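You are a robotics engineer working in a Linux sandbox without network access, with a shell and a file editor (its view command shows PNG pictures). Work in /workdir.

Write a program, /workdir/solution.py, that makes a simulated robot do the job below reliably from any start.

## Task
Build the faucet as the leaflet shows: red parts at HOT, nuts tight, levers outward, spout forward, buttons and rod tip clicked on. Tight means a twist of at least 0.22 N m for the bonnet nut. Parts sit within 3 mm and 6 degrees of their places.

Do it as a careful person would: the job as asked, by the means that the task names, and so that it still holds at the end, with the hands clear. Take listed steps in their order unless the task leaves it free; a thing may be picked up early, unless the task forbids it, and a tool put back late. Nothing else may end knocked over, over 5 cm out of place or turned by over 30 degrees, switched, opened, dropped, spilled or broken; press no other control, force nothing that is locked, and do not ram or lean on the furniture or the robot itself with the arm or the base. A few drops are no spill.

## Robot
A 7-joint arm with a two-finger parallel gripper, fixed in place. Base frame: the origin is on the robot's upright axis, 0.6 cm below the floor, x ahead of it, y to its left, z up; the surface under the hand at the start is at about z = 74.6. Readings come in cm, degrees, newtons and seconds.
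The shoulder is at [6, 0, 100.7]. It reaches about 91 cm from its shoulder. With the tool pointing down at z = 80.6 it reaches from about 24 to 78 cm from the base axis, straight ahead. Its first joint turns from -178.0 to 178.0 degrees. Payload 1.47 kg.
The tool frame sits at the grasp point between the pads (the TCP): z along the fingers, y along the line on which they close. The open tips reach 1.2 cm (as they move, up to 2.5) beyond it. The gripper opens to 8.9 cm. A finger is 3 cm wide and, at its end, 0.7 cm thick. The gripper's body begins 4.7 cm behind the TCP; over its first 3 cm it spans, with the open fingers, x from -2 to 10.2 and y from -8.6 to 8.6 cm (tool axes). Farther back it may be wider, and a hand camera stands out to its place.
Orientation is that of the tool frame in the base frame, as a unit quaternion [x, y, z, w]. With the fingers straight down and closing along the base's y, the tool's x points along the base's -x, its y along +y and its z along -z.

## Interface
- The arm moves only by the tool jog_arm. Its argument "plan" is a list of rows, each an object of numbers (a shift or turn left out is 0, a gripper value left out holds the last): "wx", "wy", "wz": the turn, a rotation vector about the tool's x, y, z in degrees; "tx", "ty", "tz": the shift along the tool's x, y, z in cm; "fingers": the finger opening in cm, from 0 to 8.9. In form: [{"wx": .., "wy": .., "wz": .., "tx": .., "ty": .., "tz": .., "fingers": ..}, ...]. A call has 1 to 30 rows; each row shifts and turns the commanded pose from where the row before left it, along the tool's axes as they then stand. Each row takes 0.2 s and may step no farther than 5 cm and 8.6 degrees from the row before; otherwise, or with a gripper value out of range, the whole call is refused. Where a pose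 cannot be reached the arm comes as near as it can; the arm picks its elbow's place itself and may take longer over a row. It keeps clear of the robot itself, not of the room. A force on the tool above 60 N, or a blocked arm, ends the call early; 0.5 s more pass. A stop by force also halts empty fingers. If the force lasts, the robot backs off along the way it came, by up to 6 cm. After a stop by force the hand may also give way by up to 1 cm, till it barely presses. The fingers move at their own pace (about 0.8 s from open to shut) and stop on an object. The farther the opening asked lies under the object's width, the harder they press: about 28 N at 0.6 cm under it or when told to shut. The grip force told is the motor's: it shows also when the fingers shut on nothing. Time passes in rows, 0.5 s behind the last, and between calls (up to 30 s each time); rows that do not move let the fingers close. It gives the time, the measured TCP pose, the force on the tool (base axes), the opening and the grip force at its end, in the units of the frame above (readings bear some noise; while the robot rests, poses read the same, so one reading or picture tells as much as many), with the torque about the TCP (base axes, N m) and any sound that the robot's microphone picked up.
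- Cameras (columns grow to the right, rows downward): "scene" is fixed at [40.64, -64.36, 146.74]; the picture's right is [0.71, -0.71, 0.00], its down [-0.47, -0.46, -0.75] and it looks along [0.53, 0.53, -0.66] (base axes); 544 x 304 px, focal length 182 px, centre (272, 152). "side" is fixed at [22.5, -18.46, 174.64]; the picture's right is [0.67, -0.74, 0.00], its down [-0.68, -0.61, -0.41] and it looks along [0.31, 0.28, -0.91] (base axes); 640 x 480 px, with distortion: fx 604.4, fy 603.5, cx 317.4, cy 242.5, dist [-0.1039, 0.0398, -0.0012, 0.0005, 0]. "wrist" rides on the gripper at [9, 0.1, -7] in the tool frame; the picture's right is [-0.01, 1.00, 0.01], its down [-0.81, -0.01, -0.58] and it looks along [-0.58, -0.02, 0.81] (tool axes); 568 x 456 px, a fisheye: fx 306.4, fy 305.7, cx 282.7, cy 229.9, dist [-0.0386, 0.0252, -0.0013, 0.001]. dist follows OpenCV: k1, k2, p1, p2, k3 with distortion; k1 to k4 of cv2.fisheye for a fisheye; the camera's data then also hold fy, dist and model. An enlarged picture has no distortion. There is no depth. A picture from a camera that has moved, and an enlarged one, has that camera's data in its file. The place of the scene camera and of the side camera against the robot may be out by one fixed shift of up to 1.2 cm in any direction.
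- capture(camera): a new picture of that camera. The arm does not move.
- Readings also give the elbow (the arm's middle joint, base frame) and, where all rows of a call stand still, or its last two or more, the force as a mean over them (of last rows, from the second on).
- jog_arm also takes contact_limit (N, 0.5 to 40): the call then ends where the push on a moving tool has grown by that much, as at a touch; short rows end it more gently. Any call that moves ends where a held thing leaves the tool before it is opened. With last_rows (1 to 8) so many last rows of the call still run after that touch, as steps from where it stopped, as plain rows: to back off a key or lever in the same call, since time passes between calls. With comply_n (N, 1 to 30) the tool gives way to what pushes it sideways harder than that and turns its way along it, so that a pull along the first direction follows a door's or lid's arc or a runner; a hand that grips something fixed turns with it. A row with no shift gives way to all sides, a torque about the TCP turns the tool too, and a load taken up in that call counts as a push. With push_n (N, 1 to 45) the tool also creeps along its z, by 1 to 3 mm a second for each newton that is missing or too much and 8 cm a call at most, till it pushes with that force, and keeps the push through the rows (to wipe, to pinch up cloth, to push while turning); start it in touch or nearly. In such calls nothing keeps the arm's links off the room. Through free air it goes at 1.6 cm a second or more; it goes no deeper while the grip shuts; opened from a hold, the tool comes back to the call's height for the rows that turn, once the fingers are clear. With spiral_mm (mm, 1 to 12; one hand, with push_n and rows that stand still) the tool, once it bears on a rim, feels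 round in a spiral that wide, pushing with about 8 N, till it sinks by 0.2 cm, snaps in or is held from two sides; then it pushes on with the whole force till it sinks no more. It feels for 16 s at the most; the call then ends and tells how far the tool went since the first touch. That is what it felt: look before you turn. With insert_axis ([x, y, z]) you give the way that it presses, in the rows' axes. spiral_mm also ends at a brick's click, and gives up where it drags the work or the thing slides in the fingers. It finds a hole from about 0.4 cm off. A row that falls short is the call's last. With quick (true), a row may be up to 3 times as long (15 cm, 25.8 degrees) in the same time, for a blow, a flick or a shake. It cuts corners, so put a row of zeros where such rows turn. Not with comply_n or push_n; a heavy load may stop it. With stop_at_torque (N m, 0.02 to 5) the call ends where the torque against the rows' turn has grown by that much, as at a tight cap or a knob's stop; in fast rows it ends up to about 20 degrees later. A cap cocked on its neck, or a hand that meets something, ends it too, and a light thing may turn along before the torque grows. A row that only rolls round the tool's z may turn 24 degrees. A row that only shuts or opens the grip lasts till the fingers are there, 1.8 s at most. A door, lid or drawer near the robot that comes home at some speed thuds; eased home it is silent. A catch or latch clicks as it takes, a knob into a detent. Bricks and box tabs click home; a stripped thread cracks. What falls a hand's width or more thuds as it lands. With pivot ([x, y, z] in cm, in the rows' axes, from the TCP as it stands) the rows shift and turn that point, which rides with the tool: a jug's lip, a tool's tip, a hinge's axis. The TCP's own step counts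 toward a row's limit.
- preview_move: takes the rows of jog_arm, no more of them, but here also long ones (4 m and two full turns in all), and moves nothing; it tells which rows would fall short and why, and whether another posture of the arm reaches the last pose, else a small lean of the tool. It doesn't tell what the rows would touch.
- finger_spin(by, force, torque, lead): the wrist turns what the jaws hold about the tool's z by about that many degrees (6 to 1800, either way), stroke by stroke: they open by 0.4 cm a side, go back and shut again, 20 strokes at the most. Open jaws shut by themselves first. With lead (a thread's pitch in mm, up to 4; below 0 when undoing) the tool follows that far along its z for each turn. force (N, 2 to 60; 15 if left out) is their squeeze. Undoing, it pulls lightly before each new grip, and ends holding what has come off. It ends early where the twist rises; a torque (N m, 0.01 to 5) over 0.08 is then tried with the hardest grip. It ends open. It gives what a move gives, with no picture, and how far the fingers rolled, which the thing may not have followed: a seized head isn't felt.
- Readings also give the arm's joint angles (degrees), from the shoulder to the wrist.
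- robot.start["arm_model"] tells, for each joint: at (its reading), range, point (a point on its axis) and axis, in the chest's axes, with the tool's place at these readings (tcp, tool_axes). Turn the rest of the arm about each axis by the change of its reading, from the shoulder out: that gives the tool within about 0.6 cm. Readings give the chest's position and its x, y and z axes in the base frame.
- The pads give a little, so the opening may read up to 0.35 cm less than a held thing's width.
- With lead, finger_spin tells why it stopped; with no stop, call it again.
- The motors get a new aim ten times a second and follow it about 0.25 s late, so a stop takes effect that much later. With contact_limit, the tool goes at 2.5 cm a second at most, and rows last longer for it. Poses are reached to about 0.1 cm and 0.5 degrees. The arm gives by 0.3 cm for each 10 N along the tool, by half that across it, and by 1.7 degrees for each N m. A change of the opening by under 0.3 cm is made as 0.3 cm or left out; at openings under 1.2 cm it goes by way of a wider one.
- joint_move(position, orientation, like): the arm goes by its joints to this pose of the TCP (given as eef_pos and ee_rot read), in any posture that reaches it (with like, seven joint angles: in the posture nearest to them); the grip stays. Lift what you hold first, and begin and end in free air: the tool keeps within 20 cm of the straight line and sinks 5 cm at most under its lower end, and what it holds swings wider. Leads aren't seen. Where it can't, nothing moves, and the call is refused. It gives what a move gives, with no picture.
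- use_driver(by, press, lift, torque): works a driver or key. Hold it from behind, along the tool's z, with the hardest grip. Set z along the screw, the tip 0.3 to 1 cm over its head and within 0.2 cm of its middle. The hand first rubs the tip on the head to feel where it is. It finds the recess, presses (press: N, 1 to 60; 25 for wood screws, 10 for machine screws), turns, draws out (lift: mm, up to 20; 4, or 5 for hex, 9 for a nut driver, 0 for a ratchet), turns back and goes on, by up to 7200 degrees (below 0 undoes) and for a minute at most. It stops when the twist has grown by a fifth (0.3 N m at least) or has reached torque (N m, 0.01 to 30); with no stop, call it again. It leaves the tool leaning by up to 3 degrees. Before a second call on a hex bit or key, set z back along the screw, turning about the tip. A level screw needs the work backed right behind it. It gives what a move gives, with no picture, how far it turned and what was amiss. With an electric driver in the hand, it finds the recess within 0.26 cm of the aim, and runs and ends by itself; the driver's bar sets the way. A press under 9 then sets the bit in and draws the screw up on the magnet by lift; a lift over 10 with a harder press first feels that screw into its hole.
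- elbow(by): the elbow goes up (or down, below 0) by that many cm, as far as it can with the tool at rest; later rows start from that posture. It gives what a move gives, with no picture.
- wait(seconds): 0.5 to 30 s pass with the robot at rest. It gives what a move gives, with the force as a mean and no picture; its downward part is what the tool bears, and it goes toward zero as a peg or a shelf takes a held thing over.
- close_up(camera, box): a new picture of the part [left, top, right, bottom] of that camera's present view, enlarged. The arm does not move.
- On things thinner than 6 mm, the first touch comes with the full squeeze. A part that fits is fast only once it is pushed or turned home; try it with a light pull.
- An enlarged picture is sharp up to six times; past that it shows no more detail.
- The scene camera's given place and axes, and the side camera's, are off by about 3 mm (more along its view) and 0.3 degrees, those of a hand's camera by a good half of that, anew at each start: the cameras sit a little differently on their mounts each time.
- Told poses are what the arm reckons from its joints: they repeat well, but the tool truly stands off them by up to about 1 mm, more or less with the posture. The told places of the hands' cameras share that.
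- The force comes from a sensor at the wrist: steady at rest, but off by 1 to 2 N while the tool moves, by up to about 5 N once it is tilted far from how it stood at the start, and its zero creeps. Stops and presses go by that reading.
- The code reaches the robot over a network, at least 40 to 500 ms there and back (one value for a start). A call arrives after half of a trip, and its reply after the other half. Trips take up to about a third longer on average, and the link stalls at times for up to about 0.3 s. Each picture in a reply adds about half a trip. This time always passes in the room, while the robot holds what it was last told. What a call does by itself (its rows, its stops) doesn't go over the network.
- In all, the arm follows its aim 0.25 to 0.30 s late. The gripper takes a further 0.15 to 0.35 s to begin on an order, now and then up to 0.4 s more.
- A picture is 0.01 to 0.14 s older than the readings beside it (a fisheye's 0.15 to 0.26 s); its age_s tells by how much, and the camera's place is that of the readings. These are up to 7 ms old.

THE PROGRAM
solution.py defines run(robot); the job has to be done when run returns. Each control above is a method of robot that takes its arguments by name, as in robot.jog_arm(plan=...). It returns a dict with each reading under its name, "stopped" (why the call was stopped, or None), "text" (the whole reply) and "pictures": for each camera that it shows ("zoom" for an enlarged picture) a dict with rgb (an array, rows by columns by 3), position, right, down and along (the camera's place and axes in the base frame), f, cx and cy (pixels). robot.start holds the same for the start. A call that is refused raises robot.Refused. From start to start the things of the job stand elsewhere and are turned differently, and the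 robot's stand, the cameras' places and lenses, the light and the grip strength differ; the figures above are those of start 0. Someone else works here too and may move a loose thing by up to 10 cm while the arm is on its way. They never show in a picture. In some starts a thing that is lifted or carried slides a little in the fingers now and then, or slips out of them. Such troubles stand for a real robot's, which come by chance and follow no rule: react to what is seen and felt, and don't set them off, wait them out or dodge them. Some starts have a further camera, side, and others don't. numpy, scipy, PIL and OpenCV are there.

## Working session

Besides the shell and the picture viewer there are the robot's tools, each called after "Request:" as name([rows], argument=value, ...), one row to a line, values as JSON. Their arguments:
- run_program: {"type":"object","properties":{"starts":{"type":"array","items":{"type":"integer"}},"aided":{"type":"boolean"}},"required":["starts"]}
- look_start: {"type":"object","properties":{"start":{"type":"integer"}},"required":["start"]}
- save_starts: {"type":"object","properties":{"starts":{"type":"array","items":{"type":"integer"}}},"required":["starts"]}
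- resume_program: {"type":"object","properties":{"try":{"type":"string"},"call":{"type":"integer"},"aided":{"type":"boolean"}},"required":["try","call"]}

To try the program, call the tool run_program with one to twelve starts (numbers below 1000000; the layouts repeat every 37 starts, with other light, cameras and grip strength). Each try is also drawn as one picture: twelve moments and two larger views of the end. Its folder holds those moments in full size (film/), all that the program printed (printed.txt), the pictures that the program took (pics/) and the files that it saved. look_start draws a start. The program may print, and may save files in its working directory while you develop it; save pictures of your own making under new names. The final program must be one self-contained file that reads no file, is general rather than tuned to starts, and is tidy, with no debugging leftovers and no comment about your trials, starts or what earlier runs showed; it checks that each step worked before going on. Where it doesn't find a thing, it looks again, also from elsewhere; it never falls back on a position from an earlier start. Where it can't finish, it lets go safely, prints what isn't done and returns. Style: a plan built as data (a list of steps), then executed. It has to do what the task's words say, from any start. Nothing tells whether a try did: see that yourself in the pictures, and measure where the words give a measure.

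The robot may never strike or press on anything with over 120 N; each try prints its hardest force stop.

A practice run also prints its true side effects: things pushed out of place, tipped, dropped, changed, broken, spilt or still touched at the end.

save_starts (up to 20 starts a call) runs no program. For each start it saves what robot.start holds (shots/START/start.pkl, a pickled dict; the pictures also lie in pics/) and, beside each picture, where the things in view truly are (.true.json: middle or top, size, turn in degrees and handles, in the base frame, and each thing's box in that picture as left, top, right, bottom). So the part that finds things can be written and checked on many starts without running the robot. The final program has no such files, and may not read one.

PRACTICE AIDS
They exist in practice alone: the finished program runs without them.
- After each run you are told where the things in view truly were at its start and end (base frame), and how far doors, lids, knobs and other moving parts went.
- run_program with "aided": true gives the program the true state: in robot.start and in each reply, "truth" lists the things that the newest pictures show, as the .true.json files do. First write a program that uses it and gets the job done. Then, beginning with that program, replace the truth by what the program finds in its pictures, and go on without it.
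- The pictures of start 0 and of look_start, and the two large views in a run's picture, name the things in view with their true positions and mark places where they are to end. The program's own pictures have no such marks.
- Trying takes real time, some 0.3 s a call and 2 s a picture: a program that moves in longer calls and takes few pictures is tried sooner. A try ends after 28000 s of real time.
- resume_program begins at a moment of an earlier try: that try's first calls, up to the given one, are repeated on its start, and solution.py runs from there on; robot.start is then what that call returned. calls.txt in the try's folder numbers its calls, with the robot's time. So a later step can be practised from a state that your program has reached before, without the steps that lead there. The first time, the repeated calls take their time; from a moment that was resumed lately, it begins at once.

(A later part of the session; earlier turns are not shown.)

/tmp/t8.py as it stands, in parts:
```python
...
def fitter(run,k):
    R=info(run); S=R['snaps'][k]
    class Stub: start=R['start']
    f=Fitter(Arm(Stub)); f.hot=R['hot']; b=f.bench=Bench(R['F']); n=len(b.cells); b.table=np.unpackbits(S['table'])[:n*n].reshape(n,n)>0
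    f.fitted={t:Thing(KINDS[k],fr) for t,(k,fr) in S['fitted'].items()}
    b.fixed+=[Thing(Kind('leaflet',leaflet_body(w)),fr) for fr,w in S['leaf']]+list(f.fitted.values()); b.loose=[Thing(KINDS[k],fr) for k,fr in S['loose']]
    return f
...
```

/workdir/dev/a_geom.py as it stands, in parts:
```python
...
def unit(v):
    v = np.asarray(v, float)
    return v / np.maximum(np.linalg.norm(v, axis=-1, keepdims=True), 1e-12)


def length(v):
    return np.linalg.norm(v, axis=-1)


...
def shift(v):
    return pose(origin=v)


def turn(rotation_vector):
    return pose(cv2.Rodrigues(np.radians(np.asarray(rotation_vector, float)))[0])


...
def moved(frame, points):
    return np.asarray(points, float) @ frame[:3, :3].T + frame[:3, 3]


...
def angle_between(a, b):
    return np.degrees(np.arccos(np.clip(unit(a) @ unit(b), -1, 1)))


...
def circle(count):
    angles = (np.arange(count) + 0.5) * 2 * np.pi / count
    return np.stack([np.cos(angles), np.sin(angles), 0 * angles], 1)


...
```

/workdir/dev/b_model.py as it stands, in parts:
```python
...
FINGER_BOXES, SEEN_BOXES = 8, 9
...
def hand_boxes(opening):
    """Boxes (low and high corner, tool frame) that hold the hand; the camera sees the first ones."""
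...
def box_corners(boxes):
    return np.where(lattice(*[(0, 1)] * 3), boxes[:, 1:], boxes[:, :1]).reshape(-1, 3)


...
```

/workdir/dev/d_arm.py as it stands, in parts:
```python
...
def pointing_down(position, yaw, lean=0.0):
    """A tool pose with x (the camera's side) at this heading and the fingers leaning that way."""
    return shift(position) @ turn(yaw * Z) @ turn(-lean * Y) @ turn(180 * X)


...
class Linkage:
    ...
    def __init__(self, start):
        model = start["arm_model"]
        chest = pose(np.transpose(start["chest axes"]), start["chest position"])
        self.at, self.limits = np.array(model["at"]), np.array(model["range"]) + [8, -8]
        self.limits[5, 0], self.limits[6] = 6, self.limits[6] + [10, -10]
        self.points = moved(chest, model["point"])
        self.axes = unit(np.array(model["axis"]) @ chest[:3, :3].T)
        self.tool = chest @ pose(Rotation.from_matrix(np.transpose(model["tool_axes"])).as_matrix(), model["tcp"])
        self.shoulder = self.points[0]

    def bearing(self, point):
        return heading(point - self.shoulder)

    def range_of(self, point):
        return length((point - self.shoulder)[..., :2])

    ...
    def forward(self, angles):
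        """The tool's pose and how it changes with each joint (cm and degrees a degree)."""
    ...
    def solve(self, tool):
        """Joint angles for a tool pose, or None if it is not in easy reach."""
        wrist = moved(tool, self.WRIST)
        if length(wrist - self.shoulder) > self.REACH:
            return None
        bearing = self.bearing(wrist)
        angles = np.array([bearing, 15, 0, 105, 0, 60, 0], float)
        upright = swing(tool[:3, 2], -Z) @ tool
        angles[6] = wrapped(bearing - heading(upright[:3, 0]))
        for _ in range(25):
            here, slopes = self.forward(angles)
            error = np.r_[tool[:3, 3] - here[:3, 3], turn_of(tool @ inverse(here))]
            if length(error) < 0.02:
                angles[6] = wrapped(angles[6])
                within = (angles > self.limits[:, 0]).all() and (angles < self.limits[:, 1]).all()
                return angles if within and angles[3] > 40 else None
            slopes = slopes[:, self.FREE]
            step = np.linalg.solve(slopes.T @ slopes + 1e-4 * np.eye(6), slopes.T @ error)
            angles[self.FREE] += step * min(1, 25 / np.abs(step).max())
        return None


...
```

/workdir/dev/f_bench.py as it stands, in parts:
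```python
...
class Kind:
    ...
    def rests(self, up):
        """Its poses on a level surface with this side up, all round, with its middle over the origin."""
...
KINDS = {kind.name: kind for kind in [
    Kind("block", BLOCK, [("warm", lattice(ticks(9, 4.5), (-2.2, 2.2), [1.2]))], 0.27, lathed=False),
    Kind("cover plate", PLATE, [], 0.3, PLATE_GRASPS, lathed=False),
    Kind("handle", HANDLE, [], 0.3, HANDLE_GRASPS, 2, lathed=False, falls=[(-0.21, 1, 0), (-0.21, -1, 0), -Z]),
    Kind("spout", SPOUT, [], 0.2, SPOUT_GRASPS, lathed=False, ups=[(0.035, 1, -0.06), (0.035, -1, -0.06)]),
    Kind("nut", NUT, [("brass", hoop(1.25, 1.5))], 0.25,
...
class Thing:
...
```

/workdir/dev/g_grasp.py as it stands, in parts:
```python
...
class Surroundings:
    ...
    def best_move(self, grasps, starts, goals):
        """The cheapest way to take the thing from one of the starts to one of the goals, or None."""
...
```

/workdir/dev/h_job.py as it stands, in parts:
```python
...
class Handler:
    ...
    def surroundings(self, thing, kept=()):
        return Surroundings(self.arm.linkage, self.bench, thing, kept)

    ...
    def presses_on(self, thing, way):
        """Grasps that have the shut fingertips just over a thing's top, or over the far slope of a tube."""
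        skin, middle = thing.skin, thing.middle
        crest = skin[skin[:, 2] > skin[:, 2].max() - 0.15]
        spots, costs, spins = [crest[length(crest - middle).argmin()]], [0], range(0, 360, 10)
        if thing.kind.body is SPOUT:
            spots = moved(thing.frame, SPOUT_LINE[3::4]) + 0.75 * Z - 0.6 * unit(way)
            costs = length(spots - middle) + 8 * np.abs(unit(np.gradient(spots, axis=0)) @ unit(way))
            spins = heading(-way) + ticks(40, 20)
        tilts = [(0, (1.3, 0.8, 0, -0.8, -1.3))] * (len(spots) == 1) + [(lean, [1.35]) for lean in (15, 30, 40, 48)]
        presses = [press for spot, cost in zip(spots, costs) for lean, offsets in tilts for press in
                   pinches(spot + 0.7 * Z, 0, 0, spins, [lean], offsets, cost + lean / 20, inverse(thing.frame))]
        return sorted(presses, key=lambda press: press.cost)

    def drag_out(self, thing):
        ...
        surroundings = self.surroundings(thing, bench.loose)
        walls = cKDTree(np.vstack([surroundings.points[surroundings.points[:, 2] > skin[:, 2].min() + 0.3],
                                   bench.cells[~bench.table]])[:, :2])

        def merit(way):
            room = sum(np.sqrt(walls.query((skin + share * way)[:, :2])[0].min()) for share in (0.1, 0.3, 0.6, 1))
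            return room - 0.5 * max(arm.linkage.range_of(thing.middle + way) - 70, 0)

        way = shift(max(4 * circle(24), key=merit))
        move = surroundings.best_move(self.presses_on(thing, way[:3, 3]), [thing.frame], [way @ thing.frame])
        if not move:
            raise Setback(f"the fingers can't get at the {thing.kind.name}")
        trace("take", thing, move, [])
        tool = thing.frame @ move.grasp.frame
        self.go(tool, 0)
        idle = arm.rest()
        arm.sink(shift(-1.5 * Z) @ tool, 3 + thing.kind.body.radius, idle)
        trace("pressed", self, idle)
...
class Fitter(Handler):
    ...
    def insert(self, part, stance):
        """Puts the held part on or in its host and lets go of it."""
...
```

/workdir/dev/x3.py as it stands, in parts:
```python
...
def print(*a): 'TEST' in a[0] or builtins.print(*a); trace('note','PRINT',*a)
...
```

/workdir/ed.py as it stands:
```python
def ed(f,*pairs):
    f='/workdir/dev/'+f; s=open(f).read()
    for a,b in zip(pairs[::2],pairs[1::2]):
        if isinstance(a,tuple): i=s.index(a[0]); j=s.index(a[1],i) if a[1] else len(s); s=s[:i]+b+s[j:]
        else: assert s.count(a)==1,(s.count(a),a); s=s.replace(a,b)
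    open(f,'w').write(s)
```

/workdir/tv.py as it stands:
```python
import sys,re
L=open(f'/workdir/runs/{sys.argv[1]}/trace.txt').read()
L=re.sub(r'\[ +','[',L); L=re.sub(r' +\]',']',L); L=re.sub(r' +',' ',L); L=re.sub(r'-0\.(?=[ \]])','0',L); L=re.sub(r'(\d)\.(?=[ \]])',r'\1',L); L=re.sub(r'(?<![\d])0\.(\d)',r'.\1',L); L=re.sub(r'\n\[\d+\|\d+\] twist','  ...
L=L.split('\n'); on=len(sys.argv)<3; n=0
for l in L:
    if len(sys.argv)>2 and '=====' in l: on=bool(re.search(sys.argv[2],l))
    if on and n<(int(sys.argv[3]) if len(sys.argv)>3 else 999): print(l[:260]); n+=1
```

```bash
cd /workdir && sed -n 1,135p dev/f_bench.py; cat /tmp/t8.py; cat ev2.sh
```

```text
# ---------------------------------------------------------------- the kinds of things

# frame: the tool's pose in the thing's frame; firm: whether it is good enough to fit the thing.
Grasp = namedtuple("Grasp", "frame width cost firm")


def both_ways(*values):
    return [sign * value for value in values for sign in (1, -1)]


def pinches(centre, depth, width, spins=(0,), leans=(0, *both_ways(15, 30, 45)), offsets=(0, *both_ways(0.6, 1.1)),
            cost=0.0, at=np.eye(4), firm=True):
    """Grasps that close across a thing's z axis, with the fingertips so deep past a centre."""
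    return [Grasp(at @ pointing_down(centre, spin, lean) @ shift([offset, 0, depth - fingertip(width)]), width,
                  cost + abs(abs(lean) - abs(leans[0])) / 20 + 2 * offset ** 2, firm)
            for spin in spins for lean in leans for offset in offsets]


def side_pinches(centre, depth, width, spins=(0,), firm=True):
    """Grasps for a thing that has fallen over."""
    leans = (*both_ways(90, 75, 60, 45, 105, 120, 135, 150), 180)
    return pinches(centre, depth, width, spins, leans, (0, *both_ways(0.6, 1.2)), 5.0, firm=firm)


class Kind:
    """A sort of thing: its shape, its telling colours and the least score that finds it.

    ups are the directions of its frame that point up as it is laid out, and falls those that may
    do so once it has fallen over. A lathed thing is the same all round its z axis.
    """

    def __init__(self, name, body, marks=(), least=0.0, grasps=(), count=1, lathed=True, ups=(Z,), falls=()):
        self.name, self.body, self.marks, self.least = name, body, marks, least
        self.grasps = sorted(filter(self.shuts_on, grasps), key=lambda grasp: grasp.cost)
        self.firm_grasps = [grasp for grasp in self.grasps if grasp.firm]
        self.count, self.lathed, self.ups, self.sides = count, lathed, unit(ups), unit([*ups, *falls])

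    def shuts_on(self, grasp):
        """Whether no wider part of the thing keeps the fingers from the grasp."""
        opening = grasp.width + 0.2
        return hand_gaps(moved(inverse(grasp.frame), self.body.skin[::3]), opening, opening).min() > 0

    def rests(self, up):
        """Its poses on a level surface with this side up, all round, with its middle over the origin."""
        tilt = turn(180 * X) if up[2] < -0.99 else swing(up, Z)
        skin = moved(tilt, self.body.skin)
        anchor = skin[length((skin - skin.mean(0))[:, :2]).argmin()]
        count = 1 if self.lathed and abs(up[2]) > 0.99 else int(np.clip(8 * self.body.radius, 16, 60))
        return [turn(360 * k / count * Z) @ shift([-anchor[0], -anchor[1], -skin[:, 2].min()]) @ tilt
                for k in range(count)]

    def alike(self, frame, step=15):
        """The poses in which it lies just as in this one."""
        return [frame @ turn(spin * Z) for spin in (range(0, 360, step) if self.lathed else [0])]

    def scores(self, views, frame, shifts, slack):
        """How well its edges and colours fit the views, for each of many shifts of a pose."""
        edges = scan(views, self.body, frame, shifts, slack)
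        if self.body is ROD and abs(frame[2, 2]) < 0.9:
            # A strip of shadow looks like a lying rod, but runs on past its ends.
            edges -= np.max([scan(views, ROD, frame @ shift(end * Z), shifts, slack) for end in both_ways(7.2)], 0)
        return edges * colour_match(views, self.marks, frame, shifts) ** 0.5


def hoop(radius, z):
    return circle(6) * radius + z * Z


PLATE_GRASPS = [grasp for y in (0, *both_ways(2.5, 5, 6.3)) for grasp in
                pinches([0.71, y, 1.0], 0.6, 5.8, (90, -90), (0, 10, -10), [0], abs(y) / 2)]
HANDLE_GRASPS = (pinches(3.0 * Z, 0.9, 4.3, (0, 180), offsets=[0])
                 + pinches(3.0 * Z, 0.9, 4.3, both_ways(35, 145), offsets=[0], cost=0.5)
                 + pinches([3.6, 0, 5.1], 0.7, 1.4, (0, 180), offsets=[0], cost=7, firm=False)
                 + side_pinches(2.15 * Z, 0.9, 4.3, both_ways(102, 78)))
SPOUT_GRASPS = (pinches(6.8 * Z, 0.65, 1.9, (90, -90), both_ways(52, 44, 60, 68), both_ways(0.8))
                + pinches(5.9 * Z, 0.65, 1.9, (90, -90), both_ways(90, 75, 105, 120, 135), (0, *both_ways(0.8)))
                + pinches([-4, 0, 11.16], 0.9, 1.9, (0, 180), [0], [0], firm=False))
for station in (25, 55, 85, 115, 145):
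    on_bend = shift([-4, 0, 7.16]) @ turn(-station * Y)
    SPOUT_GRASPS += pinches(3.8 * X, 0.65, 2.3, (90, -90), both_ways(90), [0], station / 40, on_bend, station < 130)
    SPOUT_GRASPS += pinches(3.95 * X, 0.5, 2.0, (90, -90), both_ways(62, 118, 48, 132), (1, -1), 3, on_bend, False)
CARTRIDGE_GRASPS = (pinches(2.6 * Z, 0.45, 1.46) + side_pinches(2.5 * Z, 0.55, 1.46) + side_pinches(2.4 * Z, 0.3, 1.46)
                    + pinches(1.8 * Z, 0.7, 2.3, cost=0.5, firm=False) + side_pinches(1.8 * Z, 0.5, 2.3, firm=False))
BUTTON_GRASPS = pinches(1.05 * Z, 0.3, 1.9) + side_pinches(1.15 * Z, 0.6, 1.9) + side_pinches(1.05 * Z, 0.3, 1.9)

KINDS = {kind.name: kind for kind in [
    Kind("block", BLOCK, [("warm", lattice(ticks(9, 4.5), (-2.2, 2.2), [1.2]))], 0.27, lathed=False),
    Kind("cover plate", PLATE, [], 0.3, PLATE_GRASPS, lathed=False),
    Kind("handle", HANDLE, [], 0.3, HANDLE_GRASPS, 2, lathed=False, falls=[(-0.21, 1, 0), (-0.21, -1, 0), -Z]),
    Kind("spout", SPOUT, [], 0.2, SPOUT_GRASPS, lathed=False, ups=[(0.035, 1, -0.06), (0.035, -1, -0.06)]),
    Kind("nut", NUT, [("brass", hoop(1.25, 1.5))], 0.25,
         pinches(0.9 * Z, 0.5, 3.36) + side_pinches(0.8 * Z, 0.5, 3.36), 2, falls=[X, -Z]),
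    Kind("ring", RING, [("pale", hoop(1.4, 0.85))], 0.22,
         pinches(0.5 * Z, 0.3, 3.32) + side_pinches(0.45 * Z, 0.5, 3.32), falls=[X]),
    *[Kind(f"{colour} cartridge", CARTRIDGE, [(colour, hoop(0.8, 1.9)), ("brass", hoop(0.1, 4.7))], 0.16,
           CARTRIDGE_GRASPS, falls=[X + 0.27 * Z, X - 0.27 * Z]) for colour in ("red", "blue")],
    *[Kind(f"{colour} button", BUTTON, [(colour, hoop(0.45, 1.3))], 0.25, BUTTON_GRASPS, falls=[X, -Z])
      for colour in ("red", "blue")],
    Kind("seat", SEAT, [("dark", hoop(0.35, 1.1))], 0.3,
         pinches(1.05 * Z, 0.3, 1.5) + side_pinches(1.05 * Z, 0.5, 1.5), 2, falls=[X]),
    Kind("rod tip", ROD_TIP, [("steel", hoop(0.25, 1.7))], 0.22,
         pinches(0.9 * Z, 0.5, 1.6) + side_pinches(0.8 * Z, 0.5, 1.6) + side_pinches(0.4 * Z, 0.25, 1.6),
         falls=[X, -Z]),
    Kind("rod", ROD, [("steel", hoop(0.1, 7.1))], 0.24,
         pinches(6.4 * Z, 0.7, 0.6) + side_pinches(6.4 * Z, 0.21, 0.6), falls=[X]),
]}
# Large things are looked for first; the kinds of one group may be taken for each other.
RIVALS = [list(KINDS.values())[a:b] for a, b in ((0, 1), (1, 2), (2, 3), (3, 4), (4, 10), (10, 13))]


class Thing:
    def __init__(self, kind, frame):
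        self.kind, self.frame, self.score = kind, frame, 0.0

    @property
    def skin(self):
        return moved(self.frame, self.kind.body.skin)

    @property
    def middle(self):
        return moved(self.frame, self.kind.body.middle)

    @property
    def side(self):
        """Which of its kind's sides is up."""
        x, y, z = self.frame[2, :3]
        return np.argmax(self.kind.sides @ ([np.hypot(x, y), 0, z] if self.kind.lathed else [x, y, z]))

    @property
    def play(self):
        """Whether it may lie a little tilted, and whether its turn about the upright shows."""
        body, lying = self.kind.body, abs(self.frame[2, 2]) < 0.9
        return body is PLATE or lying and body in (CARTRIDGE, HANDLE, SPOUT), lying or not self.kind.lathed

    def matches(self, other):
from dv import *
import re,dv
def trace(w,*a):
    if w=='inspect': f,st,th,sh,c=a; e=inverse(f.place_of(st))@th.frame; print(f'   d{e[:3,3].round(2)}{turn_of(e).round(1)} {sh:.2f}',end='')
dv.trace=trace
def fitter(run,k):
    R=info(run); S=R['snaps'][k]
    class Stub: start=R['start']
    f=Fitter(Arm(Stub)); f.hot=R['hot']; b=f.bench=Bench(R['F']); n=len(b.cells); b.table=np.unpackbits(S['table'])[:n*n].reshape(n,n)>0
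    f.fitted={t:Thing(KINDS[k],fr) for t,(k,fr) in S['fitted'].items()}
    b.fixed+=[Thing(Kind('leaflet',leaflet_body(w)),fr) for fr,w in S['leaf']]+list(f.fitted.values()); b.loose=[Thing(KINDS[k],fr) for k,fr in S['loose']]
    return f
if __name__=='__main__':
  for run,k,n in [('025_start42',18,166),('025_start42',19,168),('025_start47',18,171),('025_start47',19,173),('025_start37',18,164),('025_start37',19,166),('025_start39',12,139),('025_start39',18,178),('025_start39',19,180)]:
    f=fitter(run,k); L=Log(run); t=time.time(); f.recognise(PLAN[k].arguments[0],[L[n-2],L[n-1]]); print(' ',run,n,round(time.time()-t,1),heading(L.F[:3,0]).round(1))
#!/bin/bash
# unusual events only
for r in "$@"; do echo "## $r snaps: $(grep -E '! .*snap' /workdir/runs/$r/trace.txt | sed -E 's/.*snap +\[[^]]* ([-0-9.]+) *\] w.*/\1/' | tr '\n' ' ') twists: $(grep -E -B1 -v twist /workdir/runs/$r/trace.txt | grep twist | awk '{print $3}' | tr '\n' ' ')"; python3 /workdir/tv.py $r | grep -E "PRINT|search|reseat|straighten|thud|left the|^.{4,12} spiral|limit|blocked|take.* \['|crack" | grep -v "PRINT done" | sed -E 's/; the commanded.*(one|o|ro) / /; s/\|[0-9]+\]/]/; s/ \[\]$//; s/ cost//; s/PRINT/P/' | cut -c1-120 | awk '{k=$0; sub(/^\[[0-9]+\] /,"",k); if(k!=p) print; p=k}'; done
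```

```bash
cd /workdir && sed -n 140,290p dev/d_arm.py
```

```text
    def slide(self, goal, step=3.0, opening=None, settle=0, **options):
        """Moves the tool along a straight line. Gives the reason for an early stop, or None."""
        poses = [self.aim, *line_of_poses(self.aim, goal, step), *[goal] * settle]
        changes = [inverse(before) @ after for before, after in zip(poses, poses[1:])]
        rows = [dict(zip(("tx", "ty", "tz", "wx", "wy", "wz"), np.r_[c[:3, 3], turn_of(c)].tolist())) for c in changes]
        if opening is not None:
            rows[0]["fingers"] = float(np.clip(opening, 0, WIDEST))
        for first in range(0, len(rows), 30):
            plan = rows[first:first + 30]
            stopped = self.call("jog_arm", poses[first + len(plan)], plan=plan, **options)["stopped"]
            if stopped:
                return stopped
        return None

    def move(self, goal, **options):
        """A slide that nothing should stop."""
        stopped = self.slide(goal, **options)
        if stopped:
            raise Setback(f"the arm was stopped ({stopped})")

    def feel(self, goal, limit=5.0, **options):
        """A slow slide that ends at a touch."""
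        return self.slide(goal, 0.5, contact_limit=limit, **options)

    def trim(self, goal):
        """Takes out the small error that the joints leave at a goal."""
        for _ in range(3):
            error = goal[:3, 3] - self.tool[:3, 3]
            if length(error) > 0.06:
                self.move(shift(np.clip(0.8 * error, -0.2, 0.2)) @ self.aim)

    def sink(self, goal, limit, idle):
        """Lowers the tool in small steps to the goal, or till it pushes with the limit or a click is heard.

        It gives way to forces from the side; idle is the force that is read in free air. Gives the greatest push.
        """
        clicks, push = self.clicks, 0.0
        for _ in range(int((self.tool[2, 3] - goal[2, 3]) / self.NOTCH + limit / 3) + 2):
            error, force = goal[:3, 3] - self.tool[:3, 3], self.force - idle
            push = max(push, force[2])
            if error[2] > -0.06 or force[2] > limit:
                break
            if self.clicks > clicks:
                limit = 0
            aside = 0.6 * (error + self.GIVE * force)
            if self.slide(shift([*aside[:2], max(error[2], -self.NOTCH)]) @ self.aim):
                break
        return push

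    def relax(self, idle):
        """Yields to the force on the tool till next to none is left."""
        for _ in range(8):
            force, bend = self.force - idle, self.tool[:3, 3] - self.aim[:3, 3]
            if length(force) > 2.0:
                way = 0.6 * bend if length(bend) > 0.3 else self.GIVE * force * [0.4, 0.4, 0.7]
                self.move(shift(way) @ self.aim, step=0.6)

    def grip(self, opening):
        self.held_width = 0.0
        self.call("jog_arm", self.aim, plan=[{"fingers": float(np.clip(opening, 0, WIDEST))}])

    def rest(self):
        """Stands still for a moment. Gives the force on the tool."""
        self.call("jog_arm", self.aim, plan=[{}, {}])
        return self.force

    def legs_to(self, angles, longest):
        """Joint angles on the way from the present ones to these, about so many degrees apart."""
        if angles is None:
            raise Setback("the arm can't get there")
        count = int(np.abs((angles - self.joints) * [1, 2, 1, 2, 1, 1, 0.4]).max() / longest) + 1
        return np.linspace(self.joints, angles, count + 1)

    def travel(self, goal, lack, opening=None):
        """Goes up, across by the joints, and down; lack(tool) tells by how much a pose is too low."""
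        linkage, extra = self.linkage, 0.0
        for _ in range(6):
            start, end = (linkage.raised(tool, max(lack(tool), 0) + extra) for tool in (self.aim, goal))
            first, last = linkage.solve(start), linkage.solve(end)
            if first is None or last is None:
                break
            worst = max(lack(linkage.forward(angles)[0]) for angles in np.linspace(first, last, 16))
            if worst < 1.0:
                break
            extra += worst
        self.move(start, opening=opening)
        for angles in self.legs_to(last, 45)[1:]:
            self.swing_to(linkage.forward(angles)[0], angles)
        self.come_down(goal)

    def carry(self, goal, lack):
        """Goes to the goal gently, in short legs, and no higher than it has to."""
        linkage = self.linkage
        way = self.legs_to(linkage.solve(linkage.raised(goal, max(lack(goal), 0))), 6)
        for before, after in zip(way, way[1:]):
            tools = [linkage.forward(angles)[0] for angles in np.linspace(before, after, 4)]
            height = max(tool[2, 3] + lack(tool) for tool in tools)
            if height > self.aim[2, 3] + 0.5:
                self.move(linkage.raised(self.aim, height - self.aim[2, 3]), step=1.5)
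            self.swing_to(linkage.raised(tools[-1], height - tools[-1][2, 3]), after)
        self.come_down(goal)

    def swing_to(self, tool, like):
        try:
            stopped = self.call("joint_move", tool, position=tool[:3, 3].tolist(), like=like.tolist(),
                                orientation=Rotation.from_matrix(tool[:3, :3]).as_quat().tolist())["stopped"]
        except Refusal as refusal:
            trace("note", refusal)
            stopped = self.slide(tool)
        if stopped:
            raise Setback(f"the arm was stopped ({stopped})")

    def come_down(self, goal):
        if length((goal - self.aim)[:3, 3]) > 0.5 and self.feel(goal, 7.0):
            raise Setback("the hand met something on its way down")

    def viewpoint(self, spot, distance, swivel=0.0, slants=(0, -10, 10, -20, 20, 30, -30, 40)):
        """A pose in reach from which the camera looks down on the spot, as little aslant as it can."""
        target = moved(self.mount, [0, 0, 0]) + distance * moved(turn(-self.SIGHT * Y), Z)
        for yaw in self.linkage.bearing(spot) + swivel * np.array([1, 0.5, 0]):
            for slant in slants:
                tool = pointing_down(spot, yaw, self.SIGHT + slant) @ shift(-target)
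                if self.linkage.range_of(tool[:3, 3]) > 25 and self.linkage.solve(tool) is not None:
                    return tool
        raise Setback("the camera can't be brought there")

    def fisheye(self, points):
        """The pixels of points in the wrist camera's own picture."""
        p = moved(inverse(self.tool @ self.mount @ self.mount_error), points)
        angle = np.arctan2(length(p[:, :2]), p[:, 2])
        bent = angle * np.polyval([*self.lens["dist"][::-1], 1], angle ** 2)
        return unit(p[:, :2]) * bent[:, None] * [self.lens["f"], self.lens["fy"]] + [self.lens["cx"], self.lens["cy"]]

    def look(self, points, margin):
        """An enlarged picture of the points, with a margin round them, once the arm is at rest."""
        self.rest()
        around = np.reshape(points, (-1, 1, 3)) + margin * unit(lattice(*[(-1, 0, 1)] * 3))
        uv = self.fisheye(around.reshape(-1, 3))
        size = np.array(self.lens["rgb"].shape[1::-1])
        low = np.clip(uv.min(0), 0, size - 40)
        return self.enlarge([*low, *np.clip(uv.max(0), low + 40, size)])

    def enlarge(self, box):
        picture = self.robot.close_up(camera="wrist", box=[float(edge) for edge in box])["pictures"]["zoom"]
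        self.mounts.append(inverse(self.tool) @ camera_pose(picture))
        return View(picture, self.mount_error, camera_pose(picture) @ inverse(self.mount), self.opening)
```

```bash
cd /workdir && ./ev2.sh 044_start50 044_start53 044_start49 | head -70; ls runs/044_start50; python3 tv.py 044_start50 'seat' 30 | cut -c1-170
```

```text
## 044_start50 snaps:  twists: 
[43] P COLD seat: the seat is no longer where it was
[48] P COLD seat: the fingers can't get at the seat
[68] search seat
[94] P COLD seat: the fingers can't get at the seat
[171] P FAILED the COLD seat could not be fitted
## 044_start53 snaps: 21.6 35.9 37.7  twists: 0.29 0.26 
[77] ! jog_arm stopped in row 1: the held thing left the tool; the commande [.1 .4 -.5] w .0 before [-.4 .3 -.6] [.01 -.
[77] P COLD bonnet nut: the part slipped out of the fingers
[86] ! joint_move the held thing left the tool; the commanded pose is now the [-.6 .2 -.6] w .0 before [-.2 .2 -1.3] [.0
[86] P COLD bonnet nut: the part slipped out of the fingers
[100] ! joint_move the held thing left the tool; the commanded pose is now the [.3 .6 -1] w .0 before [.3 .5 -.8] [-.02 
[100] P COLD bonnet nut: the part slipped out of the fingers
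[107] take nut sc.53 s2 @[-7.1 -38.6 -2.3] 9.4+5.2+14.3 lean120 to[-10 25 -1] ['handle']
[174] ! joint_move the held thing left the tool; the commanded pose is now the [.4 0 -.2] w .0 before [.6 .2 -.8] [.02 .
[174] P spout: the part slipped out of the fingers
[185] spiral left .19 at[.27 .07 2.89] F[-3 -3 14]
[208] straighten
## 044_start49 snaps: 25.8 22.6 20.1  twists: 0.26 0.38 
[55] search blue cartridge
[104] P COLD cartridge: the fingers missed the blue cartridge
[165] ! joint_move the held thing left the tool; the commanded pose is now the [-.2 -1 .2] w .0 before [-.2 -1 -1.6] [0 
[165] P spout: the part slipped out of the fingers
[178] straighten
calls.txt
film
film.png
info.pkl
log.pkl
pics
printed.txt
solution.py
trace.txt
[33|194] ===== 2 HOT seat 261.1 494 92
[35|203] take seat sc.64 s0 @[-17.8 -19.4 -2.3] cost .0+.0+2.3 lean0 to[0 5 4] []
[36|209] sighted seat d[-.02 -.01 0] .88 
[37|212] sighted seat d[0 -.03 0] .83 
[38|233] hold kept[.01 -.02 .02][.1 0 0] .75 slid[.01 -.02 .02][.1 .2 0] .75
[39|235] host posts d[.01 -.04 0] .90
[39|241] sunk left -.03 at[-.04 5.15 3.57] F[0 0 0]
[40|248] bore [5.77 5.89 4.73] [76.42 61.52 18.18]
[40|249] ===== 3 COLD seat 322.3 553 95
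[42|259] take seat sc.65 s0 @[25.6 23.1 -2.3] cost 3.0+.3+.8 lean45 to[-4 28 -3] []
[43|265] sighted seat d[.02 -.01 0] .00 
[43|265] PRINT COLD seat: the seat is no longer where it was
[48|291] PRINT COLD seat: the fingers can't get at the seat
[53|317] PRINT COLD seat: the fingers can't get at the seat
[58|343] PRINT COLD seat: the fingers can't get at the seat
[63|369] PRINT COLD seat: the fingers can't get at the seat
[68|395] search seat
[71|408] search seat
[89|493] search seat
[94|515] PRINT COLD seat: the fingers can't get at the seat
[99|541] PRINT COLD seat: the fingers can't get at the seat
[104|567] PRINT COLD seat: the fingers can't get at the seat
[109|593] PRINT COLD seat: the fingers can't get at the seat
[114|619] PRINT COLD seat: the fingers can't get at the seat
[119|645] take seat sc.36 s1 @[27.6 29.9 -2.3] cost 6.0+.1+.1 lean70 to[24 29 -2] []
[119|654] pressed tip z-1.36 F[0 -1 5] clicks0 bend[.08 .17 .59]
[119|655] pressed tip z-1.98 F[0 0 0] clicks0 bend[.01 -.01 -.03]
[123|673] PRINT COLD seat: the fingers can't get at the seat
[128|699] PRINT COLD seat: the fingers can't get at the seat
[133|725] PRINT COLD seat: the fingers can't get at the seat
```

```bash
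cd /workdir && python3 tv.py 044_start53 'COLD bonnet' 60 | cut -c1-190; cat dev/b_model.py | sed -n 70,111p
```

```text
[73|549] ===== 7 COLD bonnet nut 700.7 966 101
[75|557] take nut sc.60 s0 @[-6.5 -19 -2.2] cost .0+.0+.4 lean0 to[0 -5 4] []
[76|563] sighted nut d[-.02 0 0] .75 
[77|566] sighted nut d[.01 -.01 0] .76 
[77|569] ! jog_arm stopped in row 1: the held thing left the tool; the commande [.1 .4 -.5] w .0 before [-.4 .3 -.6] [.01 -.05 .08] at [-7 -19 2]
[77|569] PRINT COLD bonnet nut: the part slipped out of the fingers
[82|595] inspect d[-.43 .02 -.1][0 0 0] .20 col.16
[82|595] inspect d[-.42 -.13 -.15][-4.2 .7 0] .19 col.13
[84|603] take nut sc.60 s0 @[-6.7 -19.3 -2.2] cost .0+.0+.4 lean0 to[0 -5 4] []
[85|609] sighted nut d[0 -.03 0] .74 
[86|612] sighted nut d[.02 0 0] .77 
[86|616] ! joint_move the held thing left the tool; the commanded pose is now the [-.6 .2 -.6] w .0 before [-.2 .2 -1.3] [.01 .02 .01] at [-5 -17 4]
[86|616] PRINT COLD bonnet nut: the part slipped out of the fingers
[91|642] inspect d[-.43 0 -.2][0 0 0] .21 col.13
[91|642] inspect d[-.41 .21 -.2][5.1 .7 0] .20 col.06
[93|650] take nut sc.53 s2 @[-4.2 -13.2 -2.2] cost 9.4+5.2+2.3 lean120 to[-9 -40 -1] []
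[94|657] sighted nut d[-.02 .07 0] .60 
[95|663] sighted nut d[.02 -.04 0] .60 
[96|683] hold kept[.08 -.01 -.04][0 .2 0] .62 slid[.06 -.01 -.03][0 1.2 0] .61
[98|703] take nut sc.42 s1 @[-9.4 -39.5 -1.4] cost 2.2+.6+.9 lean45 to[0 -5 4] []
[99|709] sighted nut d[.03 -.07 0] .77 
[100|713] sighted nut d[0 0 0] .74 
[100|716] ! joint_move the held thing left the tool; the commanded pose is now the [.3 .6 -1] w .0 before [.3 .5 -.8] [-.02 -.01 0] at [-9 -38 2]
[100|716] PRINT COLD bonnet nut: the part slipped out of the fingers
[105|742] inspect d[-.33 .07 -.13][0 0 0] .25 col.06
[105|742] inspect d[-.32 -.04 -.16][-3.7 -.6 0] .26 col.06
[107|750] take nut sc.53 s2 @[-7.1 -38.6 -2.3] cost 9.4+5.2+14.3 lean120 to[-10 25 -1] ['handle']
[109|759] take handle sc.56 s0 @[-7.9 39.2 .2] cost .0+.4+.4 lean0 to[-10 23 -3] []
[110|765] sighted handle d[.02 -.01 0] .68 
[111|771] sighted handle d[.02 -.01 -.01] .72 
[112|783] hold kept[-.01 0 -.01][.1 -.4 -.2] .72 slid[-.01 0 -.01][.1 -.4 -.2] .71
[114|801] take nut sc.54 s2 @[-7.1 -38.6 -2.3] cost 9.4+5.2+4.2 lean120 to[-10 39 -1] []
[115|808] sighted nut d[.03 .13 0] .61 
[116|812] sighted nut d[.03 -.05 0] .53 
[117|842] hold kept[.12 .02 -.08][-.1 -.1 0] .60 slid[.14 .02 -.1][-.1 -1.1 0] .59
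[121|869] take nut sc.52 s2 @[-8.2 37.3 -2.3] cost 9.4+5.4+2.3 lean120 to[-9 -40 -1] []
[122|876] sighted nut d[.16 .09 0] .60 
[123|882] sighted nut d[-.04 -.06 0] .52 
[124|918] hold kept[.1 .01 -.19][0 .1 0] .67 slid[.11 .01 -.2][0 -.2 0] .66
[126|937] take nut sc.54 s2 @[-9 -39.3 -2.2] cost 9.4+5.1+4.2 lean120 to[-10 39 -1] []
[127|944] sighted nut d[.02 .06 0] .61 
[128|950] sighted nut d[.03 -.02 0] .59 
[129|980] hold kept[.07 0 -.04][-.1 .2 0] .57 slid[.03 0 -.02][-.1 1.4 0] .58
[131|999] take nut sc.46 s1 @[-8.9 39 -1.4] cost 3.0+.8+.9 lean45 to[0 -5 4] []
[132|1005] sighted nut d[-.05 .02 0] .78 
[133|1008] sighted nut d[.01 -.02 0] .84 
[134|1033] hold kept[0 -.02 .21][0 -.1 0] .74 slid[-.07 -.01 .25][.1 -.8 0] .82
[135|1035] host posts d[.05 -.05 -.01] .41
[135|1048] sunk left .02 at[.17 -4.99 4.02] F[-3 1 9]
[137|1063] inspect d[.05 .02 .65][0 0 0] .54 col1.00
[137|1063] tighten
[137|1070] ! finger_spin the twist at the wrist rose to the torque asked for [-.1 .3 -.7] w 4.92 before [-.3 .7 -.5] [-.03 -.02 -.01] at [0 -5 6]
[137|1070] spin 1069.0 the twist at the wrist rose to the torque asked for z6.39 {} tw .26
[139|1085] inspect d[.04 .02 -.01][0 .1 0] .54 col1.00
             *[(Slab((13.4, 3.0, 1.3)), shift([0.35, y, -DECK])) for y in (-7.7, 7.7)], gap=0.35)

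BLOCK_BASE = Slab((20.0, 6.0, 1.2))
CUP = Lathe([(0.72, 1.2), (1.39, 1.2), (1.39, 2.65), (0.72, 2.65)])
BLOCK = Body(BLOCK_BASE, (CUP, shift(-7.5 * X)), (CUP, shift(-2.5 * X)),
             (Lathe([(0.33, 1.2), (0.95, 1.2), (0.95, 2.65), (0.33, 2.65)]), shift(2.5 * X)),
             (Lathe([(0, 1.2), (1.12, 1.2), (1.12, 3.7), (0, 3.7)]), shift(7.5 * X)), gap=0.3)

PLATE = Body((Slab((5.8, 15.6, 1.8), 1.26, [(-0.71, SPAN, 1.34), (-0.71, -SPAN, 1.34), (-0.71, 0, 1.135),
                                            (GUIDE - 0.71, 0, 0.63)]), shift(0.71 * X)), gap=0.25)
SEAT = Body(Lathe([(0, 0), (0.65, 0), (0.75, 0.1), (0.75, 1.3), (0.65, 1.4), (0, 1.4)]), gap=0.1)
CARTRIDGE = Body(Lathe([(0, 0), (0.63, 0), (0.75, 0.12), (0.75, 1.6), (1.15, 1.6), (1.15, 1.94), (1.09, 2.0),
                        (0.72, 2.0), (0.72, 2.94), (0.66, 3.0), (0.39, 3.0), (0.39, 4.7), (0.3, 4.8), (0, 4.8)]),
                 gap=0.12)
NUT = Body(Lathe([(1.42, 0), (1.68, 0), (1.68, 1.5), (1.59, 1.6), (0.82, 1.6), (0.77, 1.55), (0.77, 1.3),
                  (1.34, 1.3), (1.34, 0.1)], [2, 7]))
ROD = Body(Lathe([(0, 0), (0.2, 0), (0.3, 0.1), (0.3, 7.1), (0.2, 7.2), (0, 7.2)]), gap=0.1)
ROD_ENDS = Body(Lathe([(0, 0), (0.2, 0), (0.3, 0.1), (0.3, 0.3), (0, 0.3)], [3]),
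                Lathe([(0, 6.9), (0.3, 6.9), (0.3, 7.1), (0.2, 7.2), (0, 7.2)], [1]), gap=0.04)
ROD_TIP = Body(Lathe([(0.42, 0), (0.8, 0), (0.8, 1.02), (0.8, 1.5), (0.5, 1.8), (0, 1.8), (0, 1.0), (0.32, 1.0),
                      (0.32, 0.1)], [7]), gap=0.1)
RING = Body(Lathe([(1.23, 0), (1.66, 0), (1.66, 0.9), (1.23, 0.9), (1.13, 0.8), (1.13, 0.1)]))
BUTTON = Body(Lathe([(0, 0), (0.5, 0), (0.6, 0.1), (0.6, 0.7), (0.95, 0.7), (0.95, 1.4), (0.75, 1.6), (0, 1.6)]),
              gap=0.1)
HUB = Lathe([(1.8, 0), (2.15, 0), (2.15, 3.65), (1.85, 4.7), (1.3, 5.63), (1.2, 5.63), (1.2, 6.2), (1.1, 6.3),
             (0.72, 6.3), (0.62, 6.2), (0.62, 5.6), (0, 5.6), (0, 3.6), (1.8, 3.6)], [3, 10, 13])
HANDLE = Body(HUB, (Slab((0.8, 1.39, 6.1), 0.3), shift([1.05, 0, 4.83]) @ turn(84 * Y)), gap=0.2)
BEND = np.radians(np.linspace(0, 168.7, 43))
SPOUT_LINE = np.vstack([spaced([0, 0, 4.0], [0, 0, 7.02], 0.28),
                        np.column_stack([4 * np.cos(BEND) - 4, 0 * BEND, 7.16 + 4 * np.sin(BEND)])])
SPOUT = Body(Lathe([(1.44, 0), (1.59, 0), (1.59, 2.9), (0.95, 4.02), (0, 4.02), (0, 2.6), (1.13, 2.6), (1.13, 0.3)],
                   [6, 7]),
             Tube(SPOUT_LINE, 0.945),
             (Lathe([(0, -0.19), (1.03, -0.19), (1.03, 1.18), (0, 1.18)]), shift(SPOUT_LINE[-1]) @ turn(-168.7 * Y)),
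             gap=0.2)


def leaflet_body(width):
    """The leaflet on its stand, which leans back from its front edge."""
    return Body((Slab((0.75 * width, width, 0.2)), turn(-66 * Y) @ shift([0.375 * width, 0, -0.2])), gap=1.0)
```

View /workdir/runs/044_start50/film.png

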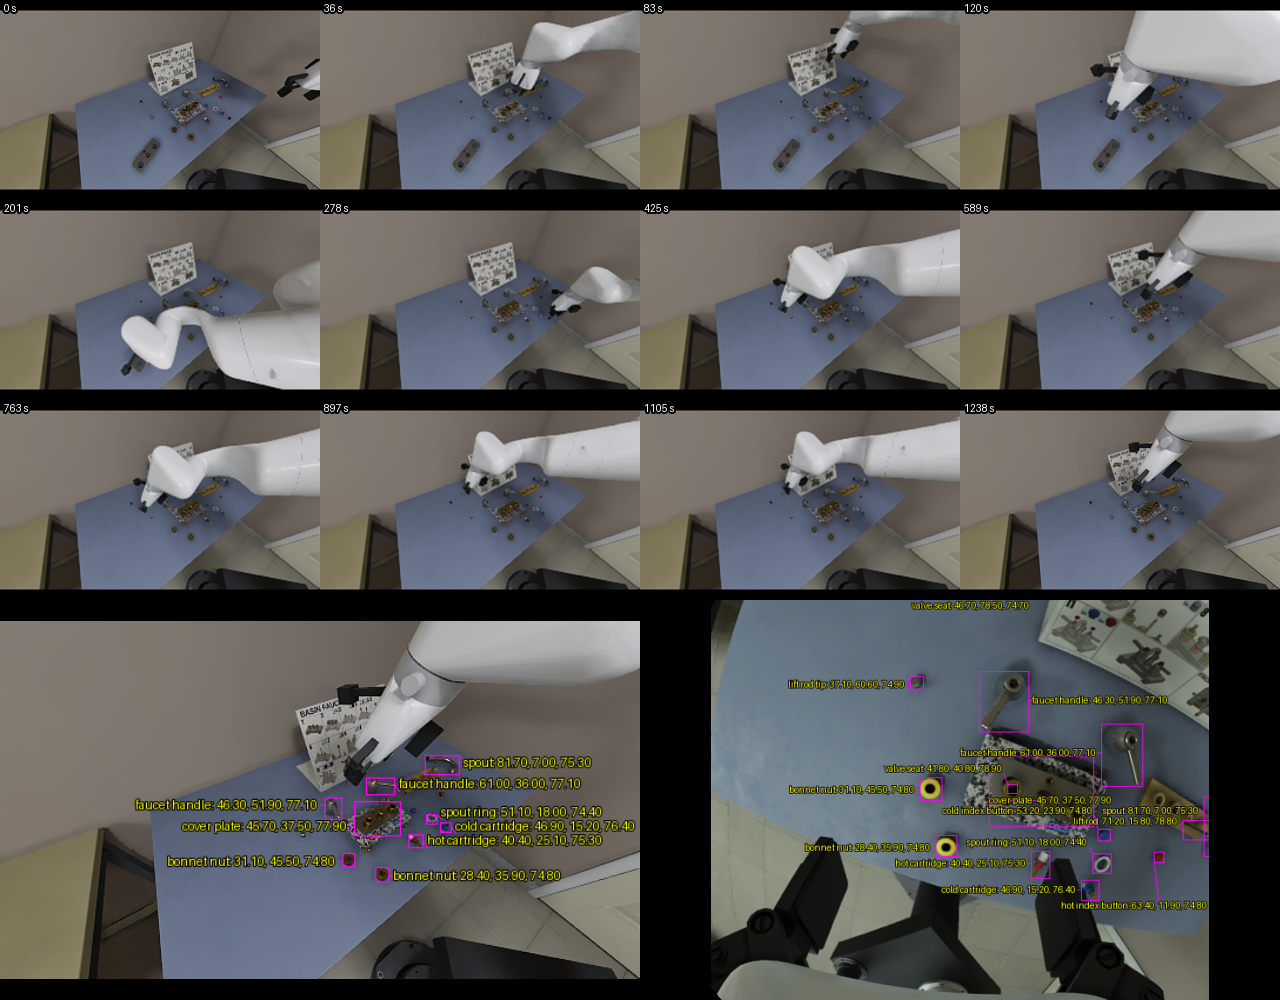

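```bash
cd /workdir && cat > /tmp/t19.py <<'E'
import sys; sys.path.insert(0,'/tmp')
from t8 import *
f=fitter('044_start50',3); L=f.arm.linkage; b=f.bench
print(L.shoulder.round(1), b.level, L.limits.tolist())
print(L.points.round(1)); 
for j4 in (0,10,20,25,30,35,40,45):
    t,_=L.forward(np.array([0,70,0,j4,0,30,0.])); w=moved(t,L.WRIST); print(j4, length(w-L.shoulder).round(1), (w-L.shoulder).round(1))
for lean in (30,40,45,50,55,60,65,70):
    tool=pointing_down(np.zeros(3),60,lean)
    c=moved(tool,box_corners(hand_boxes(0))); low=c[:8*FINGER_BOXES]; k=low[:,2].argmin()
    best=None
    for r in np.arange(80,98,.25):
        spot=L.shoulder+r*np.array([.5,.866,0]); spot[2]=b.level+.3
        T=shift(spot-low[k])@tool
        a=L.solve(T)
        if a is not None: best=(r,a.round(0))
    print(lean,'headroom',(c[8*FINGER_BOXES:,2].min()-low[k,2]+.3).round(2),best)
E
./py /tmp/t19.py; sed -n '/^def hand_boxes/,/^def hand_gaps/p' dev/*.py; grep -n "FINGER_BOXES\|def fingertip" -A3 dev/[a-c]_*.py | head -40
```

```text
[  6.   -0.  100.7] 73.99549832905666 [[-167.0, 167.0], [-108.0, 110.0], [-167.0, 167.0], [5.0, 173.0], [-167.0, 167.0], [6.0, 170.0], [-157.0, 157.0]]
[[  6.   -0.  100.7]
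 [  6.   -0.  100.7]
 [  0.9 -22.  119.4]
 [  5.5 -21.  121.8]
 [ 35.6  -3.7 126.8]
 [ 35.6  -3.7 126.8]
 [ 41.7   1.  117.2]]
0 67.9 [60.2 -0.  31.6]
10 69.3 [64.3 -0.  25.8]
20 70.1 [67.4 -0.  19.4]
25 70.3 [68.5 -0.  16.1]
30 70.4 [69.3 -0.  12.6]
35 70.4 [69.8 -0.   9.1]
40 70.2 [70.  -0.   5.6]
45 69.9 [69.9 -0.   2. ]
30 headroom 4.72 (np.float64(82.5), array([60., 75.,  0., 42., -0., 33.,  0.]))
40 headroom 4.21 (np.float64(85.25), array([60., 78.,  0., 43., -0., 20.,  0.]))
45 headroom 3.91 (np.float64(86.5), array([60., 81.,  0., 40., -0., 14.,  0.]))
50 headroom 3.23 (np.float64(87.25), array([60., 83.,  0., 41., -1.,  7.,  1.]))
55 headroom 2.31 None
60 headroom 1.37 None
65 headroom 0.42 None
70 headroom -0.53 None
def hand_boxes(opening):
    """Boxes (low and high corner, tool frame) that hold the hand; the camera sees the first ones."""
    y, z = opening / 2, fingertip(opening)
    finger = [[[-1.45, y, z - 3.7], [1.45, y + 0.2, z - 0.2]],
              [[-1.5, y + 0.2, z - 3.9], [1.5, y + 0.7, z - 0.1]],
              [[-0.8, y + 0.7, z - 4.2], [0.8, y + 1.35, z - 0.8]],
              [[-1.5, y + 0.1, z - 5.2], [1.5, y + 2.0, z - 3.9]]]
    link = [[-1.5, 0, z - 8.5], [1.5, y + 4.3, z - 5.2]]
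    housing = [[-2.3, -5.0, -8.0], [2.3, 5.0, -4.7]]
    rest = [[[-3.9, -5.3, -16.0], [3.9, 5.3, -8.0]],
            [[-6.0, -2.0, -12.5], [-3.5, 2.0, -7.6]],
            [[3.0, -1.8, -13.0], [11.8, 1.8, -6.0]],
            [[-5.5, -5.5, -30.0], [5.5, 5.5, -16.0]]]

    def mirrored(box):
        return np.sort(np.multiply(box, [1, -1, 1]), 0)

    return np.array([*finger, *map(mirrored, finger), housing, link, mirrored(link), *rest])


def hand_gaps(points, opening, shut_to):
dev/b_model.py:4:FINGER_BOXES, SEEN_BOXES = 8, 9
dev/b_model.py-5-
dev/b_model.py-6-
dev/b_model.py:7:def fingertip(opening):
dev/b_model.py-8-    """How far the fingertips reach beyond the TCP; they swing on links 5.5 cm long."""
dev/b_model.py-9-    return np.sqrt(5.5 ** 2 - (opening / 2 - 0.9) ** 2) - 3.0
dev/b_model.py-10-
--
dev/b_model.py:42:    return np.sqrt(np.minimum(squares[:FINGER_BOXES].min(0), squares[FINGER_BOXES:].min(0) / 6))
dev/b_model.py-43-
dev/b_model.py-44-
dev/b_model.py-45-def box_corners(boxes):
```

```bash
cd /workdir && cp -r dev /tmp/dev_ctx7 && ./py - <<'E'
from ed import ed
ed('d_arm.py',
"""        self.limits[5, 0], self.limits[6] = 6, self.limits[6] + [10, -10]
""","""        self.limits[3, 0], self.limits[6] = 40, self.limits[6] + [10, -10]
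""",
"""                return angles if within and angles[3] > 40 else None
""","""                # The wrist may bend up past straight only for a long reach, with the hand in the arm's plane.
                stretching = self.range_of(tool[:3, 3]) > 72 and abs(angles[4]) < 10
                return angles if within and (angles[5] > 6 or stretching) else None
""")
ed('h_job.py',
"""        spots, costs, spins = [crest[length(crest - middle).argmin()]], [0], range(0, 360, 10)
""","""        spots, costs = [crest[length(crest - middle).argmin()]], [0]
        spins = self.arm.linkage.bearing(spots[0]) + np.arange(0, 360, 10)
""",
"""[(lean, [1.35]) for lean in (15, 30, 40, 48)]""","""[(lean, [1.35]) for lean in (15, 30, 40, 48, 54, 60)]""",
"""        way = shift(max(4 * circle(24), key=merit))
""","""        way = shift(max(moved(turn(arm.linkage.bearing(thing.middle) * Z), 4 * circle(24)), key=merit))
""")
E
cat > /tmp/t20.py <<'E'
import sys; sys.path.insert(0,'/tmp')
from t8 import *
f=fitter('044_start50',3); L=f.arm.linkage; b=f.bench
b.loose=[t for t in b.loose if t.kind.name!='seat']
for name in ('seat','red button','nut','ring','rod tip','red cartridge','handle','spout','cover plate'):
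  kind=KINDS[name]
  for up in kind.sides[:2]:
    out=[]
    for r in (82,84,86,87,88,88.5,89,90,91):
      spot=L.shoulder+r*unit(np.array([40.7,78.5,0])); spot[2]=b.level
      R=kind.rests(up); fr=shift(spot)@R[len(R)//3]; th=Thing(kind,fr); th.frame=shift((spot-th.middle)*[1,1,0])@fr
      S=f.surroundings(th,b.loose); way=shift(-4*unit((spot-L.shoulder)*[1,1,0]))
      t=time.time(); m=S.best_move(f.presses_on(th,way[:3,3]),[th.frame],[way@th.frame])
      if m:
        T=th.frame@m.grasp.frame; out.append(f"{r}:L{angle_between(T[:3,2],-Z):.0f}j{L.solve(way@T)[5]:.0f}")
      else: out.append(f"{r}:-")
    print(name,up.round(1),' '.join(out),round(time.time()-t,1))
E
./py /tmp/t20.py
```

```text
seat [0. 0. 1.] 82:L30j21 84:L40j5 86:L40j10 87:L48j-3 88:L54j-11 88.5:L60j-19 89:- 90:- 91:- 0.3
seat [1. 0. 0.] 82:L30j20 84:L40j5 86:L40j9 87:L48j-4 88:L54j-12 88.5:L54j-10 89:L60j-19 90:- 91:- 0.3
red button [0. 0. 1.] 82:L30j21 84:L40j6 86:L40j10 87:L48j-3 88:L54j-11 88.5:L54j-10 89:- 90:- 91:- 0.3
red button [1. 0. 0.] 82:L30j21 84:L40j5 86:L40j9 87:L48j-3 88:L54j-11 88.5:L54j-10 89:L60j-18 90:- 91:- 0.3
nut [0. 0. 1.] 82:L30j20 84:L40j5 86:L40j9 87:L48j-4 88:L48j-1 88.5:L54j-10 89:L60j-19 90:- 91:- 0.3
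nut [1. 0. 0.] 82:L30j23 84:L40j8 86:L48j-3 87:L48j-1 88:L54j-9 88.5:L60j-17 89:- 90:- 91:- 0.3
ring [0. 0. 1.] 82:L30j18 84:L30j22 86:L40j7 87:L48j-5 88:L48j-3 88.5:L48j-2 89:L54j-11 90:- 91:- 0.4
ring [1. 0. 0.] 82:L30j22 84:L40j7 86:L40j11 87:L48j-2 88:L54j-10 88.5:L54j-9 89:L60j-17 90:- 91:- 0.3
rod tip [0. 0. 1.] 82:L30j21 84:L40j6 86:L40j10 87:L48j-3 88:L54j-11 88.5:L60j-19 89:- 90:- 91:- 0.3
rod tip [1. 0. 0.] 82:L30j20 84:L40j5 86:L40j9 87:L48j-3 88:L54j-11 88.5:L54j-10 89:- 90:- 91:- 0.3
red cartridge [0. 0. 1.] 82:L30j23 84:L40j8 86:L40j12 87:L48j-1 88:L48j1 88.5:L54j-8 89:L54j-7 90:- 91:- 0.3
red cartridge [1.  0.  0.3] 82:L30j22 84:L40j6 86:L48j-4 87:L48j-2 88:L54j-10 88.5:L60j-18 89:- 90:- 91:- 0.3
handle [0. 0. 1.] 82:L30j24 84:L40j8 86:L40j12 87:L48j-1 88:L48j1 88.5:L48j2 89:L54j-7 90:L60j-15 91:- 0.4
handle [-0.2  1.   0. ] 82:L30j22 84:L40j7 86:L40j10 87:L48j-2 88:L48j-0 88.5:L48j1 89:L54j-8 90:L60j-16 91:- 0.4
spout [ 0.   1.  -0.1] 82:L54j-12 84:L40j11 86:L48j13 87:- 88:- 88.5:- 89:- 90:- 91:- 0.3
spout [ 0.  -1.  -0.1] 82:L30j35 84:L30j38 86:L30j27 87:L30j22 88:L40j18 88.5:L40j18 89:L40j19 90:L40j9 91:L54j16 0.1
cover plate [0. 0. 1.] 82:L30j22 84:L40j7 86:L48j-4 87:L48j-1 88:L60j-19 88.5:- 89:- 90:- 91:- 0.4
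```

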